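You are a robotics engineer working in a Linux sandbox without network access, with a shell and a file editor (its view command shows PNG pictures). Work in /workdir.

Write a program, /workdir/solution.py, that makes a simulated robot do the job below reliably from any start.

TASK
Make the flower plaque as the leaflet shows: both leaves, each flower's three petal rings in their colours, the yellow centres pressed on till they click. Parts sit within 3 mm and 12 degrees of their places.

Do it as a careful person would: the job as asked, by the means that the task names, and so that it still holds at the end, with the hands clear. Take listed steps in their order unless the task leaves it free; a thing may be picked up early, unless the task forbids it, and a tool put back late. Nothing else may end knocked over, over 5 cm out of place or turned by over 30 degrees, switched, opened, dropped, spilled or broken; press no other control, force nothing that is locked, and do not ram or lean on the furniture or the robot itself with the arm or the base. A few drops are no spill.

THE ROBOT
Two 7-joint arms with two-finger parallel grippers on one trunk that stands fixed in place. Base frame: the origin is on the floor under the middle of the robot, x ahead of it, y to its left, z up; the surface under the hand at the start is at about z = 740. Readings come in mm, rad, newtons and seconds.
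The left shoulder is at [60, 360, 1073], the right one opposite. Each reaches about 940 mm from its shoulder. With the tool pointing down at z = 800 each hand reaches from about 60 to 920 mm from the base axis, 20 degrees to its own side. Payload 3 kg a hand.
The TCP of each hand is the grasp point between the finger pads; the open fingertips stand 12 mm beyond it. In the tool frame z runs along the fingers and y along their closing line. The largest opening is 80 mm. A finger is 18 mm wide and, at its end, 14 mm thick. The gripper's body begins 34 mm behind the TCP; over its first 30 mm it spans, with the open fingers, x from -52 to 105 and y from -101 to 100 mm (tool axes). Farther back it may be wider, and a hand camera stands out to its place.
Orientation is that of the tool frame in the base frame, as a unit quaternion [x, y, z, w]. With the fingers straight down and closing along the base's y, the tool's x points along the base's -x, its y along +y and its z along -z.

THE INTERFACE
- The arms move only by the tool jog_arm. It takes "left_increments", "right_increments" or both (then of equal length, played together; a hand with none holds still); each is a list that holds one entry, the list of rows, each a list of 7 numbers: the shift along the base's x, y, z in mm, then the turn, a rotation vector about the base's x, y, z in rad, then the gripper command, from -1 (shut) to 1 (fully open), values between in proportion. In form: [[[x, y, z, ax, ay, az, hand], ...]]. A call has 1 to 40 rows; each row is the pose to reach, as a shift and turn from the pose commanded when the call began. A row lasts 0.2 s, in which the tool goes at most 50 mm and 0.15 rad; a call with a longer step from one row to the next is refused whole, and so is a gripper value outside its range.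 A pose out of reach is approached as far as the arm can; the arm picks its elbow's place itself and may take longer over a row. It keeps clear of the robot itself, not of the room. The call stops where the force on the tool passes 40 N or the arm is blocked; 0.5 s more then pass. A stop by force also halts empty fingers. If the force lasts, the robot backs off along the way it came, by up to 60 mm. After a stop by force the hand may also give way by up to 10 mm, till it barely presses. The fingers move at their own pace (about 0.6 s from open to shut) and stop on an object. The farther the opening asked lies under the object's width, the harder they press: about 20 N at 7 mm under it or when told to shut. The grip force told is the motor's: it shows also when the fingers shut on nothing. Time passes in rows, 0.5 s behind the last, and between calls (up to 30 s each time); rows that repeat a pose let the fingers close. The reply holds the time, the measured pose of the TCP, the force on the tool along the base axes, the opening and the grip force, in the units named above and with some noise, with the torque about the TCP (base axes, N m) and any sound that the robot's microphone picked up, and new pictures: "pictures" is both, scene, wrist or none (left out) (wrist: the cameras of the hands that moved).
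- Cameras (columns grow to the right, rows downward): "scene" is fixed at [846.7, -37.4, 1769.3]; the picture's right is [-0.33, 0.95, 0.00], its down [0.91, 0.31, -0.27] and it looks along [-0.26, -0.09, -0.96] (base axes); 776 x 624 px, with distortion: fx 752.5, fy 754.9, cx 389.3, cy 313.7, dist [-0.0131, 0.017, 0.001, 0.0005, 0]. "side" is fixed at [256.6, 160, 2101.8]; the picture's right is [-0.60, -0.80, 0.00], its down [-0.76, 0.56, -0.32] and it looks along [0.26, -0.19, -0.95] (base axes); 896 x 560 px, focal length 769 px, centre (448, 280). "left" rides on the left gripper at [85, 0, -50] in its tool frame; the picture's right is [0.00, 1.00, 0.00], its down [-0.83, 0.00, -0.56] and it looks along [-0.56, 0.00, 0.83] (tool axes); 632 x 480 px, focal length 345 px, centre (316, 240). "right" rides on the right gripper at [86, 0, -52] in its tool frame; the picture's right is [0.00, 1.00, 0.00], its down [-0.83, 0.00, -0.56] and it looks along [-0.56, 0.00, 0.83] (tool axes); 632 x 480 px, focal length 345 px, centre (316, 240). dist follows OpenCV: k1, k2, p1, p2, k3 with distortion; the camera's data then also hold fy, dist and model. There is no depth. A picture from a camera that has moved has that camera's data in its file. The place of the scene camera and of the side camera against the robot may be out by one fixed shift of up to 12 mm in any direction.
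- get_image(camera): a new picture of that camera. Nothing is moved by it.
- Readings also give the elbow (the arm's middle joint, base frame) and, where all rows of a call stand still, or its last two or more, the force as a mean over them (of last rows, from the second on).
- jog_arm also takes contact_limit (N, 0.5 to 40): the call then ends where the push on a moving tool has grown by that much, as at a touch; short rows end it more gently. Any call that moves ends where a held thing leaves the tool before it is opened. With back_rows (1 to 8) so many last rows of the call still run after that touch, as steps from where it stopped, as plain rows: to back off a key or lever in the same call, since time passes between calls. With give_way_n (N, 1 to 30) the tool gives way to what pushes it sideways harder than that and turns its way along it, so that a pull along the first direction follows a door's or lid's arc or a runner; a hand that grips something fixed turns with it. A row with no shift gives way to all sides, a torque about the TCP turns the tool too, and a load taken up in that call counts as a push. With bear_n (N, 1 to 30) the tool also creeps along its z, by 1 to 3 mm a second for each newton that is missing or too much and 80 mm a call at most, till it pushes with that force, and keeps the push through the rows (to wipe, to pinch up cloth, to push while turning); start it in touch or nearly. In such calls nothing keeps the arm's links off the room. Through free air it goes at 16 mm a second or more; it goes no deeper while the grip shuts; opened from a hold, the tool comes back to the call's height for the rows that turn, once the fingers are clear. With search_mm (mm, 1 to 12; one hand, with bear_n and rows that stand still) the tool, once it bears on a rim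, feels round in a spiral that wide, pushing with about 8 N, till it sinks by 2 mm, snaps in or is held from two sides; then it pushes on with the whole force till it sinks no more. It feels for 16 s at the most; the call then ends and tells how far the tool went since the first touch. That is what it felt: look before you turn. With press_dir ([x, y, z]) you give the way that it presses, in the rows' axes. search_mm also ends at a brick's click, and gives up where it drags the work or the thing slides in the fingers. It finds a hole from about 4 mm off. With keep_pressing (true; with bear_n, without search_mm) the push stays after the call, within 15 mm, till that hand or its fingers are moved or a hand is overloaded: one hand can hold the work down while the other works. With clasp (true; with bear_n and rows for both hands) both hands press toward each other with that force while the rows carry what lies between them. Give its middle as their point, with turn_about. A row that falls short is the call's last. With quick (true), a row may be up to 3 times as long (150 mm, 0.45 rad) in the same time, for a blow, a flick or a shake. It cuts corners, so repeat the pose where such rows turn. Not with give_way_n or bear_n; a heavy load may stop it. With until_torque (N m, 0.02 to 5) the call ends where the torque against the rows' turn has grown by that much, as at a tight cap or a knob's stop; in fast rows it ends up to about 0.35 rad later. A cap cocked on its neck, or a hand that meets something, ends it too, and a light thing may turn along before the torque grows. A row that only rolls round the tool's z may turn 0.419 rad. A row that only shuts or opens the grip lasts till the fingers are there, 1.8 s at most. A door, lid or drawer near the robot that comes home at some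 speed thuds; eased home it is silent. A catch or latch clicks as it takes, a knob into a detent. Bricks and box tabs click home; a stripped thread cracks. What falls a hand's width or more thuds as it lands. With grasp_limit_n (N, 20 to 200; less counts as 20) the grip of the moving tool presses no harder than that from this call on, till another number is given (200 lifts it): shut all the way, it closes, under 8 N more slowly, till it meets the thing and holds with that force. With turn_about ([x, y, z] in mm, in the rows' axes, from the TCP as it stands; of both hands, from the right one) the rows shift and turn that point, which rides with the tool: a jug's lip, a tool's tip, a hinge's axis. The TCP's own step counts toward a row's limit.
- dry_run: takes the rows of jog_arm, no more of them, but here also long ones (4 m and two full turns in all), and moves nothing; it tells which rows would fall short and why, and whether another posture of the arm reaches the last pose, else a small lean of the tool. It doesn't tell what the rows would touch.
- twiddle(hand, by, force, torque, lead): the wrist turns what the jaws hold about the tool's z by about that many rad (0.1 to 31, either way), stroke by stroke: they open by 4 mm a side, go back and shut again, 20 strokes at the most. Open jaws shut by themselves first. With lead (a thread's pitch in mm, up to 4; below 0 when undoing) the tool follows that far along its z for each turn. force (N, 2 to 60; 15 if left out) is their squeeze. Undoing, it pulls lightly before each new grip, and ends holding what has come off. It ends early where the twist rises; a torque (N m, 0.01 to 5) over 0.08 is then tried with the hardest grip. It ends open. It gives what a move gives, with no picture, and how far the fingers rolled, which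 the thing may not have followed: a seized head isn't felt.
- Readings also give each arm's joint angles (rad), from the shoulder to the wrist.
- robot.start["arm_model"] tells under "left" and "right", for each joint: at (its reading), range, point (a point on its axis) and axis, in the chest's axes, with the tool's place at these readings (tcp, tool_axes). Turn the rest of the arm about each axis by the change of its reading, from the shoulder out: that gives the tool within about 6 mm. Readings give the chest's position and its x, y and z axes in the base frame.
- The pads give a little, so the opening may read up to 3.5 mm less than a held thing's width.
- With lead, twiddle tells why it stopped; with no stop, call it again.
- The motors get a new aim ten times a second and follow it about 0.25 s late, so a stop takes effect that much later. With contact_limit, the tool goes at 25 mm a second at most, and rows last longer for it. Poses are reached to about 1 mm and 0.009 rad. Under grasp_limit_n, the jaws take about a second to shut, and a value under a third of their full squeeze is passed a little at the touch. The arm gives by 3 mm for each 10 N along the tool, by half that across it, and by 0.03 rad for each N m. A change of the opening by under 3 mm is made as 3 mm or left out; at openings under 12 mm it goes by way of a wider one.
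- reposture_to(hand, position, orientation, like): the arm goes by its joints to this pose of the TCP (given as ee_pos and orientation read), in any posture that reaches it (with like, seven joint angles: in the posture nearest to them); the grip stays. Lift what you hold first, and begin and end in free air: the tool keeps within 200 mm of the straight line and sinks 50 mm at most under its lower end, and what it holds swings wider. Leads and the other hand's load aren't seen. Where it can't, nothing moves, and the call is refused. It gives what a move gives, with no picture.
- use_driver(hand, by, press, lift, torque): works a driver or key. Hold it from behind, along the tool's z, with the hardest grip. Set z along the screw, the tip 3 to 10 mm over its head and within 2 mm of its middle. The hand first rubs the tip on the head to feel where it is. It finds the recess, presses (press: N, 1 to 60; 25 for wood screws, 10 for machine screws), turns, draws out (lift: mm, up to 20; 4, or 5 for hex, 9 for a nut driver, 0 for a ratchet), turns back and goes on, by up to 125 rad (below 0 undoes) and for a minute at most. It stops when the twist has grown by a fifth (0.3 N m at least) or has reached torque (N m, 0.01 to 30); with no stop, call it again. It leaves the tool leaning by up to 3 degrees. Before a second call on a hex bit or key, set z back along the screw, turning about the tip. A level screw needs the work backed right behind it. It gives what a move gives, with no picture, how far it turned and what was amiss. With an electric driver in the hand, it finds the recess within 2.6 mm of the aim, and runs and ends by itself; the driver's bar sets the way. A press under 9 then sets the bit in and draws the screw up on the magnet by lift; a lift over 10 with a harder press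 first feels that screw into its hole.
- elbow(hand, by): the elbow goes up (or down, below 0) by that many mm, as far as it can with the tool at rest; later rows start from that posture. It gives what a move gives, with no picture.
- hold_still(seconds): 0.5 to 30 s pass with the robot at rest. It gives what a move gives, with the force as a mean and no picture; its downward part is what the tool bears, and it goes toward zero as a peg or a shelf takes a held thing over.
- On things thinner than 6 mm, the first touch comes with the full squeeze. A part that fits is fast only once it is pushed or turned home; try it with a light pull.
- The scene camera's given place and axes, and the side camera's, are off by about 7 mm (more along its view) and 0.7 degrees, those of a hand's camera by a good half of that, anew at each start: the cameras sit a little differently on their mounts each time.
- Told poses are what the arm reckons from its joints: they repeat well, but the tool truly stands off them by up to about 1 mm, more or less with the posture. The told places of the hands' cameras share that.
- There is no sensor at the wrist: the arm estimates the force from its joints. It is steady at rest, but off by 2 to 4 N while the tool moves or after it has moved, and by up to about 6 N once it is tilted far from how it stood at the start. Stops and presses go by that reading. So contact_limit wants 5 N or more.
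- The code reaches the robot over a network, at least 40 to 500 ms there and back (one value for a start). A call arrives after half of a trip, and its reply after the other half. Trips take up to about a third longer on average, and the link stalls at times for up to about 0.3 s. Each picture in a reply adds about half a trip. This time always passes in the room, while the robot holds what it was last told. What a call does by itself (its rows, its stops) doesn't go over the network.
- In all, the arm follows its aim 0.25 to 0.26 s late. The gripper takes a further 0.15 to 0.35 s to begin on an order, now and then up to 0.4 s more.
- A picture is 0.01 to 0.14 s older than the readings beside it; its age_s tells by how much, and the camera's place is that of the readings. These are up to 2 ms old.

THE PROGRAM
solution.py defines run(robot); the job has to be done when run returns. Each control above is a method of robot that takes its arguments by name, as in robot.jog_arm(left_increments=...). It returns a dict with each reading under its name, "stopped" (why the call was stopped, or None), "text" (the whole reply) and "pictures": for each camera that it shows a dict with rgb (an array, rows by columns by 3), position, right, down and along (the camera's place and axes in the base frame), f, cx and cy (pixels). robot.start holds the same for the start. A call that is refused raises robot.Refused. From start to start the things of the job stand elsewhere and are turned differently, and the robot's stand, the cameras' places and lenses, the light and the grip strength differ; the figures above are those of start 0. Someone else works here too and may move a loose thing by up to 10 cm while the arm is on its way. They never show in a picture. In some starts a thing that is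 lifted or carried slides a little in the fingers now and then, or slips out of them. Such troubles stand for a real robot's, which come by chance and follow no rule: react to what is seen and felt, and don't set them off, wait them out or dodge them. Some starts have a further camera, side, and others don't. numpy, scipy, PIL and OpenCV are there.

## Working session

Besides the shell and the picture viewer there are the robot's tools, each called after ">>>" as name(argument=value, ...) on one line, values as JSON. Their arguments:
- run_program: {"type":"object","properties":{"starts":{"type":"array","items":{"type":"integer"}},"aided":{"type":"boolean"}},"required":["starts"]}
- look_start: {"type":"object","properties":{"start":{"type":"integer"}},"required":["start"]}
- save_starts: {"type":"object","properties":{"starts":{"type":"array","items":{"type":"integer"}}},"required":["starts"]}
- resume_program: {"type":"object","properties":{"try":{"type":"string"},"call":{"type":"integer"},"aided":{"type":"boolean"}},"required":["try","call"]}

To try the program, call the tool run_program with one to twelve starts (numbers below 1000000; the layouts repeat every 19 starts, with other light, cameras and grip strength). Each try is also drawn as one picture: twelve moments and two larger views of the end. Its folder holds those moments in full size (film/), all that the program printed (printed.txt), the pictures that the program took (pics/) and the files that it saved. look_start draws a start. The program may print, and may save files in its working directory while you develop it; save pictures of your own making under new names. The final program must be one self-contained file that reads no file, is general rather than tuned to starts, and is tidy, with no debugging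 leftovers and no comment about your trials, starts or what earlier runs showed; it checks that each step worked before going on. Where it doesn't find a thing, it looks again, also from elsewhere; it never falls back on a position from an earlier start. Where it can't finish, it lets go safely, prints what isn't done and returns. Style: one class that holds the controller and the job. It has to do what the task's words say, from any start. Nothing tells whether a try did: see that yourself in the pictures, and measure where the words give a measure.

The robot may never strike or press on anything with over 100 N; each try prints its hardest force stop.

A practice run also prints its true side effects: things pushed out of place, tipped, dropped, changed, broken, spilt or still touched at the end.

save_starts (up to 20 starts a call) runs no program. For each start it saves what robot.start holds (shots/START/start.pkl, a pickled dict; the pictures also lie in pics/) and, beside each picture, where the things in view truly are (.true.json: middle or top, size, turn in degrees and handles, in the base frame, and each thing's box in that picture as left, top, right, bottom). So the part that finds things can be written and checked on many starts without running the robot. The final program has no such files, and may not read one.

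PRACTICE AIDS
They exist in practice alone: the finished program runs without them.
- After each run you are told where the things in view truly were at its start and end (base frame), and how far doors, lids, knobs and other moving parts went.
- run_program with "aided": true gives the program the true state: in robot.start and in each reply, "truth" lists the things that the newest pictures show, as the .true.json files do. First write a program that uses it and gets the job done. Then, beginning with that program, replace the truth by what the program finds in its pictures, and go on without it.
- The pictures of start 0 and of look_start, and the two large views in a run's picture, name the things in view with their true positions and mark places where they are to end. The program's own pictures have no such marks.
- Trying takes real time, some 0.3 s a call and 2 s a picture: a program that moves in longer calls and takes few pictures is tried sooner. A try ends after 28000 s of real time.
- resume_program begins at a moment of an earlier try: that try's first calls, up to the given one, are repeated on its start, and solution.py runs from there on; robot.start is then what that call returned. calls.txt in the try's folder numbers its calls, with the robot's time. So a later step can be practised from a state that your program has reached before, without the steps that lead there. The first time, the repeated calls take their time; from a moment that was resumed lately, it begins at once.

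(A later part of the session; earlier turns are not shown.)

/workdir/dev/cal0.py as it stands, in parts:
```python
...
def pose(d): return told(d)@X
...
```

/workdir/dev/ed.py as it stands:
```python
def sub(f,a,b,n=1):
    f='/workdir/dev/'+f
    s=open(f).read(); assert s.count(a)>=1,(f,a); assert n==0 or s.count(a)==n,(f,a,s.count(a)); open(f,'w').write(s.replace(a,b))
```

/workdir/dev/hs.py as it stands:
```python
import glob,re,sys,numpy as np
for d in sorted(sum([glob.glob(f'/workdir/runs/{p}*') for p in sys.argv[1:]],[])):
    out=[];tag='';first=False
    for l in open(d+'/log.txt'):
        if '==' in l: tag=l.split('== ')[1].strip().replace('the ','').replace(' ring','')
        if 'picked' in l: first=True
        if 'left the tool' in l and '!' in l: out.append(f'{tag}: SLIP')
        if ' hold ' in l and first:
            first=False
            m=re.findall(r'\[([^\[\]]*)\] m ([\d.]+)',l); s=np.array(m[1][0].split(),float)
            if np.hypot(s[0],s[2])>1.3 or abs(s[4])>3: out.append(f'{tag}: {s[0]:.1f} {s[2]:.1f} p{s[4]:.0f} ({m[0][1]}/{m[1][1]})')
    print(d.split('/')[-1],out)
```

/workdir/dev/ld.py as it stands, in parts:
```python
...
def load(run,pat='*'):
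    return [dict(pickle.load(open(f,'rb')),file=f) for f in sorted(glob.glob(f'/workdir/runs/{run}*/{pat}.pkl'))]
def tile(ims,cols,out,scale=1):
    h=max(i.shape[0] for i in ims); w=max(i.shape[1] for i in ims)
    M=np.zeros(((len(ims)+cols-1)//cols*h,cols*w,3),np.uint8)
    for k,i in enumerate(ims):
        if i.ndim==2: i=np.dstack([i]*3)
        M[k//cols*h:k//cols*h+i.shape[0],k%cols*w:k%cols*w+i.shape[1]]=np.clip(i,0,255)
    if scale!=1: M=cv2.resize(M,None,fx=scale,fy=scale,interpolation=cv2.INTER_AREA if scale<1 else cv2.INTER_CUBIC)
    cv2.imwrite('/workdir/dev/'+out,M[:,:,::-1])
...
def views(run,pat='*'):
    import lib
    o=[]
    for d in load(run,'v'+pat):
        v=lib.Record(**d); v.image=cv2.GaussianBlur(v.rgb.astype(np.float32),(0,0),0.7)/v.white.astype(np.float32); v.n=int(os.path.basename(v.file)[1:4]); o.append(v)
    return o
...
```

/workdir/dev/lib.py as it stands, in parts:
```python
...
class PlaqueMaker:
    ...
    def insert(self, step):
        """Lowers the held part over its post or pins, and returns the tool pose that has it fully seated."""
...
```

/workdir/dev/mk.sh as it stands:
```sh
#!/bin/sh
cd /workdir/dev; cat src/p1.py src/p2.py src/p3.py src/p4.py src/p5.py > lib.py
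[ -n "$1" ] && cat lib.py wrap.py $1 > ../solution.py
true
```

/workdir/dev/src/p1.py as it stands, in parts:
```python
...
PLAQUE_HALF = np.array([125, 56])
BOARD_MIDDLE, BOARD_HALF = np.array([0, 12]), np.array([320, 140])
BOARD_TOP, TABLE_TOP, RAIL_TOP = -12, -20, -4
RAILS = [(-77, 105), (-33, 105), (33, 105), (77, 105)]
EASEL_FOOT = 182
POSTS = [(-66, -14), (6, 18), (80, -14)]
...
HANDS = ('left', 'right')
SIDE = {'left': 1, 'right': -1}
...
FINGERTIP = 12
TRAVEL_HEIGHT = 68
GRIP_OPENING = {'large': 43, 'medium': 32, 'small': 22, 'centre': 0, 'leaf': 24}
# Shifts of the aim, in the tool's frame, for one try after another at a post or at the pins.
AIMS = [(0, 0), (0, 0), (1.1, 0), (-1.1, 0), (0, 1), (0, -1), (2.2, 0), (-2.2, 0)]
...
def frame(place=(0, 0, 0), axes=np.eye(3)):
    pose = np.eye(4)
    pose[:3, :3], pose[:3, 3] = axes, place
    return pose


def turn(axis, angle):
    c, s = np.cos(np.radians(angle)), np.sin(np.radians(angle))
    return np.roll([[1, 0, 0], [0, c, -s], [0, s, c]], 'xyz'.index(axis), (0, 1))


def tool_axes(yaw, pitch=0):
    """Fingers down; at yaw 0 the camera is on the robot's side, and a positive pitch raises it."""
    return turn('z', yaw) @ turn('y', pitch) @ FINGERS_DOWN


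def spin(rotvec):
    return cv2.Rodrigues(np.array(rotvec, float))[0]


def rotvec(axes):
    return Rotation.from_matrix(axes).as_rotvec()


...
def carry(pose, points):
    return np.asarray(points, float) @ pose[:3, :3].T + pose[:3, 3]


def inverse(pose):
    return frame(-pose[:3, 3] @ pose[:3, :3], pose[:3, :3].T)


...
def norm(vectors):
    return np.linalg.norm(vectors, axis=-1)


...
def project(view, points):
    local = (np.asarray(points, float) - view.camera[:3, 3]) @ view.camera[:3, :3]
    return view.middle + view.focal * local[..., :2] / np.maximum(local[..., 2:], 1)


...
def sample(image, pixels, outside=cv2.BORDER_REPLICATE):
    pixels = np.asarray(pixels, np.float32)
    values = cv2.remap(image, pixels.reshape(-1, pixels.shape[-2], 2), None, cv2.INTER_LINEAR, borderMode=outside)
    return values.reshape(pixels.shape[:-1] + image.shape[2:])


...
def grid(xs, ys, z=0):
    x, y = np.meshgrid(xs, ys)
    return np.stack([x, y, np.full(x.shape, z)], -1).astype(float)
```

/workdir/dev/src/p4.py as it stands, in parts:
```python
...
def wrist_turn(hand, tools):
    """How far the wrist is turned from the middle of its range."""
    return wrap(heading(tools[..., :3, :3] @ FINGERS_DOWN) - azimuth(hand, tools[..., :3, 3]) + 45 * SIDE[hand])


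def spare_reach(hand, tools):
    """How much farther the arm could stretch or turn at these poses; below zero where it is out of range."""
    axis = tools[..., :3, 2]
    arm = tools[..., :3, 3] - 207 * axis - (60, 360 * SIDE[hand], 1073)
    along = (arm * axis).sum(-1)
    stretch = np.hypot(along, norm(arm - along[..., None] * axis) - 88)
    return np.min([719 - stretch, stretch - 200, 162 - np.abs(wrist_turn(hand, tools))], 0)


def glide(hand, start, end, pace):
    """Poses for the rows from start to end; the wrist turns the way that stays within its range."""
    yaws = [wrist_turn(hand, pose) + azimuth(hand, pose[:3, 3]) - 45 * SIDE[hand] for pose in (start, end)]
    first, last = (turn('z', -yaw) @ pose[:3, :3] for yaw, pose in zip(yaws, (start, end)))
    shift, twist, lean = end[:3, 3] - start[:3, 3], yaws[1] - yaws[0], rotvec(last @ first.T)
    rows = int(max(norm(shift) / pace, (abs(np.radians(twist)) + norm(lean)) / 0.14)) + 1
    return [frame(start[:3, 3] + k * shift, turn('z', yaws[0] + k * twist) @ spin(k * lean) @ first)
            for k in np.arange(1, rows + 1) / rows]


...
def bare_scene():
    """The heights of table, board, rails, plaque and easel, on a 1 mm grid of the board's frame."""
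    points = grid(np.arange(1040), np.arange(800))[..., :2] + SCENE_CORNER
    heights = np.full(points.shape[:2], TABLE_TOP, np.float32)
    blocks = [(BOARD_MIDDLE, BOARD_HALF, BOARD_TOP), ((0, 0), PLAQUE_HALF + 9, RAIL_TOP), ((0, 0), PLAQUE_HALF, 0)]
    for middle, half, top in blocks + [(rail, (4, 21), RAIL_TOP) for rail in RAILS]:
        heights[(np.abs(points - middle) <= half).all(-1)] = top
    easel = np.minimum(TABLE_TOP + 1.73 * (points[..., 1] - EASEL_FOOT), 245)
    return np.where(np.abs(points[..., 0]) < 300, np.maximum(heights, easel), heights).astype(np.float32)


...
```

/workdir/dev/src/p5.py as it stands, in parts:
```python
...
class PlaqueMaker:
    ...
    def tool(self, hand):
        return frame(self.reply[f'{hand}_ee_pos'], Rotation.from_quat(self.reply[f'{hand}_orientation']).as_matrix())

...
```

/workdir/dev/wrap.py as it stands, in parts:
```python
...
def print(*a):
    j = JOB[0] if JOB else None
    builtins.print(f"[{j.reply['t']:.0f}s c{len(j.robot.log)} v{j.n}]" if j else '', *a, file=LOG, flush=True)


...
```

```bash
cd /workdir/dev; echo ---- 6; grep -v -e elbow -e survey -e '  plaque' /workdir/runs/011_start6/log.txt | cut -c1-190 | head -48; python3 hs.py 009 010 011
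```

```text
---- 6
[36s c11 v8] calib right [ 89.6    0.4  -61.02] [1.01 0.99 1.  ] [ 662.83 -129.81  759.1 ] -90.12263417328472
[61s c17 v12] calib left [ 83.5    0.62 -42.76] [1.04 0.98 0.98] [ 662.83 -129.81  759.1 ] -90.12263417328472
[107s c27 v20] == leaf 1
[112s c28 v21]   inspect leaf None [767.65 -74.62 756.09] yaw -87.0 tilt 0.0 m 0.93 nv 1
[112s c28 v21]   grasp right cost 2.3 direct True room 7.0 jaws 44 lean 0 rel 0 wrist -154 spare 8
[131s c34 v22]   picked 26.9 15.8
[137s c35 v23]   hold [-0.19  0.14 -0.19 -0.33 -0.07  0.3 ] m 0.87 [ 0.18  0.11 -0.56 -0.95  0.14  0.56] m 0.87 26.9
[137s c35 v23]   truth-est (tool axes) [-0.34 -0.39  0.47] 1
[141s c37 v23]   left 1.6 gap 1.6 aim 0 0
[146s c40 v24] leaf 1: 0.4 mm and 0.6 degrees off its place, match 0.88
[146s c40 v24] == leaf 2
[149s c41 v25]   inspect leaf None [ 767.71 -184.56  756.09] yaw -94.0 tilt 0.0 m 0.95 nv 1
[149s c41 v25]   grasp right cost 0.1 direct True room 6.8 jaws 44 lean 0 rel 0 wrist 27 spare 69
[161s c46 v26]   picked 26.9 16.5
[161s c47 v26]     ! row 11 (right hand): the held thing left the tool [] [704.0, -166.0, 826.9] [1.8, -0.1, -1.8] 22.0
[164s c47 v26] leaf 2: the right arm was stopped on its way: stopped in row 11 (right hand): the held thing left the tool; the commanded pose is now the measured one
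[179s c52 v28]   inspect leaf None [ 695.8  -174.05  760.1 ] yaw -160.0 tilt 0.0 m 0.87 nv 1
[179s c52 v28]   grasp right cost 13.5 direct True room 0.9 jaws 44 lean 0 rel 0 wrist 139 spare 23
[188s c56 v29]     ! row 1 (right hand): the force on the tool passed its limit at 40 N (the readings are from  [] [700.9, -172.1, 771.9] [0.2, 0.8, -0.2] 28.3
[191s c57 v29] leaf 2: it is not between the fingers
[203s c62 v31]   inspect leaf None [ 696.63 -173.78  760.1 ] yaw -160.0 tilt 0.0 m 0.91 nv 1
[203s c62 v31]   grasp right cost 15.0 direct True room 0.9 jaws 38 lean 0 rel 0 wrist -41 spare 121
[218s c67 v32]   picked 26.9 15.9
[222s c68 v33]   hold [-0.13  0.24 -0.08  0.33 -0.05  0.16] m 0.92 [-0.18  0.24 -0.06  0.6  -0.06  0.1 ] m 0.93 26.9
[222s c68 v33]   truth-est (tool axes) [0.02 0.14 0.19] 0
[227s c70 v33]   left 0.6 gap 0.8 aim 0 0
[232s c73 v34] leaf 2: 0.6 mm and 1.9 degrees off its place, match 0.86
[232s c73 v34] == the large pink ring
[242s c76 v36]   inspect large pink [ 528.35 -295.46  749.87] yaw 15.3 tilt 31.3 m 0.95 nv 2
[242s c76 v36]   grasp right cost 1.5 direct True room 4.3 jaws 68 lean 31 rel 0 wrist -48 spare 114
[257s c81 v37]   picked 52.8 33.0
[260s c82 v38]   hold [-0.11  0.15 -0.01  0.06 -0.27  0.27] m 0.89 [-0.55  0.14  0.32  0.1  -0.56  0.29] m 0.90 52.8
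[260s c82 v38]   truth-est (tool axes) [-0.9   0.26 -0.04] 1
[266s c84 v38]   left 1.3 gap 0.8 aim 0 0
[271s c87 v39] the large pink ring: 0.5 mm and 0.3 degrees off its place, match 0.92
[271s c87 v39] == the large cream ring
[282s c90 v41]   inspect large cream [541.54 150.08 752.52] yaw -3.4 tilt 0.1 m 0.93 nv 2
[282s c90 v41]   grasp right cost 0.1 direct True room 6.3 jaws 68 lean 0 rel 0 wrist 85 spare 77
[293s c95 v42]   picked 50.8 26.3
[297s c96 v43]   hold [-0.67  0.13 -0.62 -0.56 -0.19 -0.12] m 0.94 [-0.14  0.14 -1.06 -0.52  0.04 -0.07] m 0.96 50.8
[297s c96 v43]   truth-est (tool axes) [ 1.14 -0.76 -0.84] 1
[303s c98 v43]   left 1.0 gap 0.8 aim 0 0
[308s c101 v44] the large cream ring: 0.5 mm and 0.4 degrees off its place, match 0.93
[308s c101 v44] == the large purple ring
[312s c102 v45]   inspect large purple [728.72  61.07 752.59] yaw 1.3 tilt 0.0 m 0.96 nv 1
[312s c102 v45]   grasp right cost 0.8 direct True room 6.4 jaws 68 lean 0 rel 0 wrist 104 spare 10
[323s c107 v46]   picked 50.8 26.7
[326s c108 v47]   hold [-0.16  0.23 -0.11 -0.3  -0.17  0.13] m 0.94 [-0.24  0.23 -0.05 -0.32 -0.22  0.12] m 0.94 50.8
009_start10 ['leaf 2: 3.6 -0.5 p-0 (0.50/0.92)', 'small cream: SLIP', 'small cream: 0.5 -1.9 p-2 (0.84/0.90)', 'centre 1: -2.6 1.1 p-1 (0.80/0.94)', 'centre 2: -3.4 2.0 p-1 (0.73/0.94)', 'centre 3: -2.6 1.6 p-1 (0.81/0.92)']
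010_start0 ['leaf 1: 1.1 -0.8 p-1 (0.77/0.83)', 'small pink: -0.1 0.1 p-5 (0.83/0.87)']
010_start16 []
010_start5 ['leaf 1: 1.7 -0.8 p-1 (0.82/0.84)', 'small pink: -1.5 0.8 p-3 (0.89/0.80)']
010_start9 ['small pink: -1.5 0.5 p-3 (0.90/0.82)']
011_start14 []
011_start15 ['leaf 1: SLIP', 'leaf 1: -2.7 -0.6 p1 (0.63/0.90)', 'leaf 1: -2.9 -0.9 p1 (0.42/0.89)', 'leaf 1: SLIP', 'leaf 1: 0.2 -1.3 p1 (0.63/0.78)', 'leaf 1: 0.4 -2.0 p1 (0.69/0.85)']
011_start16 []
011_start17 ['leaf 1: SLIP', 'leaf 1: 0.7 -1.2 p0 (0.83/0.86)', 'leaf 1: 1.2 -0.5 p-1 (0.81/0.83)']
011_start2 ['small purple: -0.6 1.6 p-3 (0.76/0.83)']
011_start4 []
011_start5 ['large cream: -2.6 -3.1 p1 (0.44/0.64)', 'small purple: -0.9 -0.1 p-4 (0.77/0.80)', 'small pink: -1.1 0.9 p-3 (0.90/0.80)']
011_start6 ['leaf 2: SLIP', 'small pink: SLIP', 'centre 2: 4.7 -5.0 p-4 (0.87/0.84)']
```

```bash
cd /workdir/runs; grep -H -e 'no longer' -e 'inspect None' -e 'not where' 009*/log.txt 010*/log.txt 011*/log.txt | cut -c1-150; echo; grep -h -A3 '== centre' 011_start14/log.txt | head -5; grep -e ' left ' -e '!' 011_start14/log.txt | tail -9 | cut -c1-150; cd /workdir/dev; python3 - <<'E'
import pickle,numpy as np
L=pickle.load(open('/workdir/runs/011_start6/calls.pkl','rb'))
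for k in list(range(52,57))+list(range(62,68)):
    n,kw,r=L[k]; print(k+1,n,kw,r['t'],r['right_ee_pos'],r['right_ft_force'],r['right_opening'],r['right_gripper_force'],(r['stopped'] or '')[:300])
E
```

```text
010_start9/log.txt:[312s c93 v41]   inspect None
011_start15/log.txt:[293s c110 v41] leaf 1: the plaque was not where it had been
011_start15/log.txt:[443s c154 v69]   inspect None
011_start2/log.txt:[344s c135 v56] the small purple ring: it is no longer where it was
011_start2/log.txt:[353s c138 v58]   inspect None

[448s c186 v70] == centre 1
[451s c187 v71]   inspect centre None [ 516.02 -104.53  755.13] yaw 0.1 tilt 0.0 m 0.91 nv 1
[451s c187 v71]   grasp right cost 0.0 direct True room 6.5 jaws 30 lean 0 rel 0 wrist -89 spare 73
[462s c192 v72]   picked 12.8 40.9
--
[415s c170 v64]   left 2.3 gap 2.4 aim 0 0
[444s c183 v69]   left 3.4 gap 3.7 aim 0 0
[468s c195 v73]   left 1.2 gap 0.0 aim 0 0
[468s c196 v73]     ! row 9 (right hand): contact ['heard: snap'] [598.4, -63.7, 793.8] [0.0, -2.8, 0.7] 12.8
[495s c209 v76]   left 1.4 gap 0.0 aim 0 0
[495s c210 v76]     ! row 6 (right hand): contact ['heard: snap'] [631.3, -135.7, 793.9] [2.6, -3.1, 0.9] 12.5
[520s c223 v79]     ! row 8 (right hand): contact [] [599.4, -209.4, 795.2] [0.6, -3.5, 2.0] 12.3
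[522s c223 v79]   left 1.4 gap 0.0 aim 0 0
[522s c224 v79]     ! row 10 (right hand): contact ['heard: snap'] [599.1, -209.4, 793.9] [-0.3, -4.0, 2.5] 12.3
53 jog_arm {'pictures': 'wrist'} 183.2 [700.4, -172.1, 827.1] [1.5, -0.1, 0.2] 44.1 0.0 
54 jog_arm {'pictures': 'none'} 184.7 [700.7, -172.1, 797.7] [-0.1, 0.3, 0.6] 44.1 0.0 
55 jog_arm {'pictures': 'none', 'contact_limit': 6} 187.8 [700.7, -172.2, 771.8] [-0.9, 0.1, 4.2] 43.8 0.0 
56 jog_arm {'pictures': 'none'} 189.1 [700.9, -172.1, 771.9] [0.2, 0.8, -0.2] 28.3 2.6 stopped in row 1 (right hand): the force on the tool passed its limit at 40 N (the readings are from after the stop); the commanded pose is now the measured one
57 jog_arm {'pictures': 'none'} 190.6 [700.9, -172.2, 796.2] [0.9, 0.0, -1.6] 24.1 0.2 
63 jog_arm {'pictures': 'wrist'} 209.9 [701.7, -171.8, 827.6] [0.5, 0.3, -1.6] 37.8 0.1 
64 jog_arm {'pictures': 'none'} 211.5 [701.0, -171.6, 797.7] [0.8, 0.4, 0.1] 37.8 0.0 
65 jog_arm {'pictures': 'none', 'contact_limit': 6} 214.6 [701.7, -172.3, 771.8] [0.8, -0.6, 4.5] 37.8 0.1 
66 jog_arm {'pictures': 'none'} 216.6 [701.8, -172.0, 771.9] [0.2, -0.8, 6.1] 26.9 15.8 
67 jog_arm {'pictures': 'none'} 218.1 [701.5, -172.2, 793.8] [1.4, 0.7, -1.2] 26.9 15.9 
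68 jog_arm {'pictures': 'wrist'} 222.5 [631.3, -150.4, 791.0] [0.5, -0.1, -0.4] 26.9 15.5 
```

```bash
cd /workdir/dev; cat > a7.py <<'E'
from ld import *; from lib import *
vs=views('011_start14','00[2-7]*'); last=views('011_start14','021*')[0]
ims=[]
for v in (vs[1],vs[4]):
    cam=v.tool@(inverse(last.tool)@last.camera); v.camera=cam
    g=carry(last.board,grid(np.arange(-150,150,.25),np.arange(135,-80,-.25),-4))
    im=sample(v.rgb,project(v,g),cv2.BORDER_CONSTANT).copy()
    for x in range(-140,150,20): cv2.line(im,((x+150)*4,0),((x+150)*4,12),(255,255,0)); cv2.putText(im,str(x),((x+150)*4,24),0,.4,(255,255,0))
    for y in range(-70,135,10): cv2.line(im,(0,(135-y)*4),(12,(135-y)*4),(255,255,0)); cv2.putText(im,str(y),(14,(135-y)*4),0,.4,(255,255,0))
    ims.append(im)
tile(ims[:1],1,'a.png')
E
python3 a7.py
```

```text
(no output)
```

View /workdir/dev/a.png

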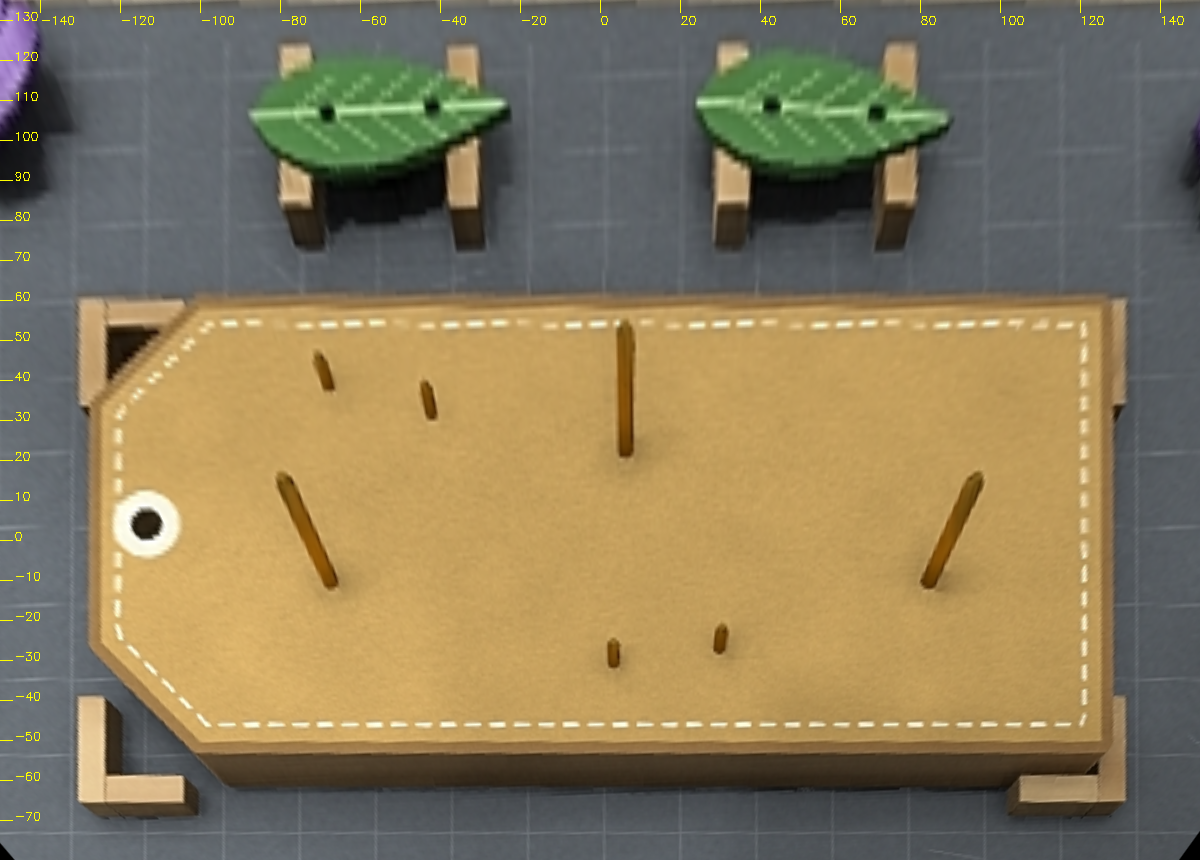

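```bash
cd /workdir/dev; cp -r src src_011; cat > fix1.py <<'E'
from ed import sub
sub('src/p1.py',"""RAILS = [(-77, 105), (-33, 105), (33, 105), (77, 105)]
""","""LEAF_RESTS = [(-55, 105), (55, 105)]
""")
sub('src/p1.py',"TRAVEL_HEIGHT = 68\n","TRAVEL_HEIGHT = 68\nRIGHT_SHOULDER = np.array([60, -360, 1073])\n")
sub('src/p4.py',"""    along = (arm * axis).sum(-1)
    stretch = np.hypot(along, norm(arm - along[..., None] * axis) - 88)
    return np.min([719 - stretch, stretch - 200, 162 - np.abs(wrist_turn(hand, tools))], 0)
""","""    along = (arm * axis).sum(-1)
    across = norm(arm - along[..., None] * axis) - 88
    stretch = np.hypot(along, across)
    forearm = np.arccos(np.clip((393 ** 2 + stretch ** 2 - 326 ** 2) / (2 * 393 * stretch), -1, 1))
    wrist_bend = np.degrees(np.arctan2(across, along) - forearm)
    return np.min([719 - stretch, stretch - 200, 3 * (wrist_bend + 15), 162 - np.abs(wrist_turn(hand, tools))], 0)
""")
sub('src/p4.py',"""    first, last = (turn('z', -yaw) @ pose[:3, :3] for yaw, pose in zip(yaws, (start, end)))
    shift, twist, lean = end[:3, 3] - start[:3, 3], yaws[1] - yaws[0], rotvec(last @ first.T)
    rows = int(max(norm(shift) / pace, (abs(np.radians(twist)) + norm(lean)) / 0.14)) + 1
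    return [frame(start[:3, 3] + k * shift, turn('z', yaws[0] + k * twist) @ spin(k * lean) @ first)
            for k in np.arange(1, rows + 1) / rows]
""","""    leans = [rotvec(pose[:3, :3] @ tool_axes(yaw).T) for yaw, pose in zip(yaws, (start, end))]
    shift, twist, lean = end[:3, 3] - start[:3, 3], yaws[1] - yaws[0], leans[1] - leans[0]
    rows = int(max(norm(shift) / pace, (abs(np.radians(twist)) + norm(lean)) / 0.14)) + 1
    return [frame(start[:3, 3] + k * shift, spin(leans[0] + k * lean) @ tool_axes(yaws[0] + k * twist))
            for k in np.arange(1, rows + 1) / rows]
""")
sub('src/p4.py',"""    blocks = [(BOARD_MIDDLE, BOARD_HALF, BOARD_TOP), ((0, 0), PLAQUE_HALF + 9, RAIL_TOP), ((0, 0), PLAQUE_HALF, 0)]
    for middle, half, top in blocks + [(rail, (4, 21), RAIL_TOP) for rail in RAILS]:
        heights[(np.abs(points - middle) <= half).all(-1)] = top
""","""    heights[(np.abs(points - BOARD_MIDDLE) <= BOARD_HALF).all(-1)] = BOARD_TOP
    for rest, side in product(LEAF_RESTS, (-22, 22)):
        heights[(np.abs(points - rest - (side, 0)) <= (4, 21)).all(-1)] = RAIL_TOP
    beyond = np.abs(points) - PLAQUE_HALF
    heights[(beyond.max(-1) >= 0) & (beyond.max(-1) <= 8) & (beyond.min(-1) >= -20)] = RAIL_TOP - 2
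    heights[(beyond.max(-1) <= 0) & (np.abs(points[..., 1]) - points[..., 0] <= 156)] = 0
""")
E
python3 fix1.py; ./mk.sh; python3 - <<'E'
import sys; sys.path.insert(0,'/workdir/dev')
import pickle,glob,numpy as np
from lib import *
# check joint-6 model against all logged poses
rows=[]
for f in glob.glob('/workdir/runs/011*/calls.pkl'):
    for n,kw,r in pickle.load(open(f,'rb')):
        for h in HANDS:
            if f'{h}_ee_pos' not in r: continue
            T=frame(r[f'{h}_ee_pos'],Rotation.from_quat(r[f'{h}_orientation']).as_matrix())
            axis=T[:3,2]; arm=T[:3,3]-207*axis-(60,360*SIDE[h],1073); al=arm@axis; ac=norm(arm-al*axis)-88; s=np.hypot(al,ac)
            wb=np.degrees(np.arctan2(ac,al)-np.arccos(np.clip((393**2+s*s-326**2)/(2*393*s),-1,1)))
            rows.append((wb,np.degrees(r[f'{h}_joint angles'][5]),spare_reach(h,T),s))
R=np.array(rows); print(np.percentile(R[:,1]-R[:,0],[0,5,50,95,100])); print(np.percentile(R[:,0],[0,1,5,50,100]),np.percentile(R[:,1],[0,1,5,50,100]))
print(np.round(R[np.argsort(R[:,0])[:40:4]],1))
E
```

```text
[-18.93939159 -12.30225708 -12.1281676   -8.4575748   55.81532494]
[-29.68844949 -10.30263585  33.70615606  68.13118568  95.72238016] [-33.11696056   8.01338772  23.75769498  55.9206808   84.68316212]
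[[-2.970e+01  2.610e+01 -4.410e+01  3.262e+02]
 [-2.740e+01  2.540e+01 -3.720e+01  2.760e+02]
 [-2.240e+01  2.080e+01 -2.220e+01  2.884e+02]
 [-1.940e+01 -3.270e+01 -1.330e+01  2.806e+02]
 [-1.800e+01 -3.040e+01 -9.100e+00  2.801e+02]
 [-1.490e+01 -2.740e+01  2.000e-01  4.146e+02]
 [-1.370e+01 -3.260e+01  4.000e+00  2.776e+02]
 [-1.250e+01  1.130e+01  7.600e+00  5.773e+02]
 [-1.020e+01 -2.480e+01  1.430e+01  3.946e+02]
 [-9.200e+00 -2.220e+01  1.750e+01  3.861e+02]]
```

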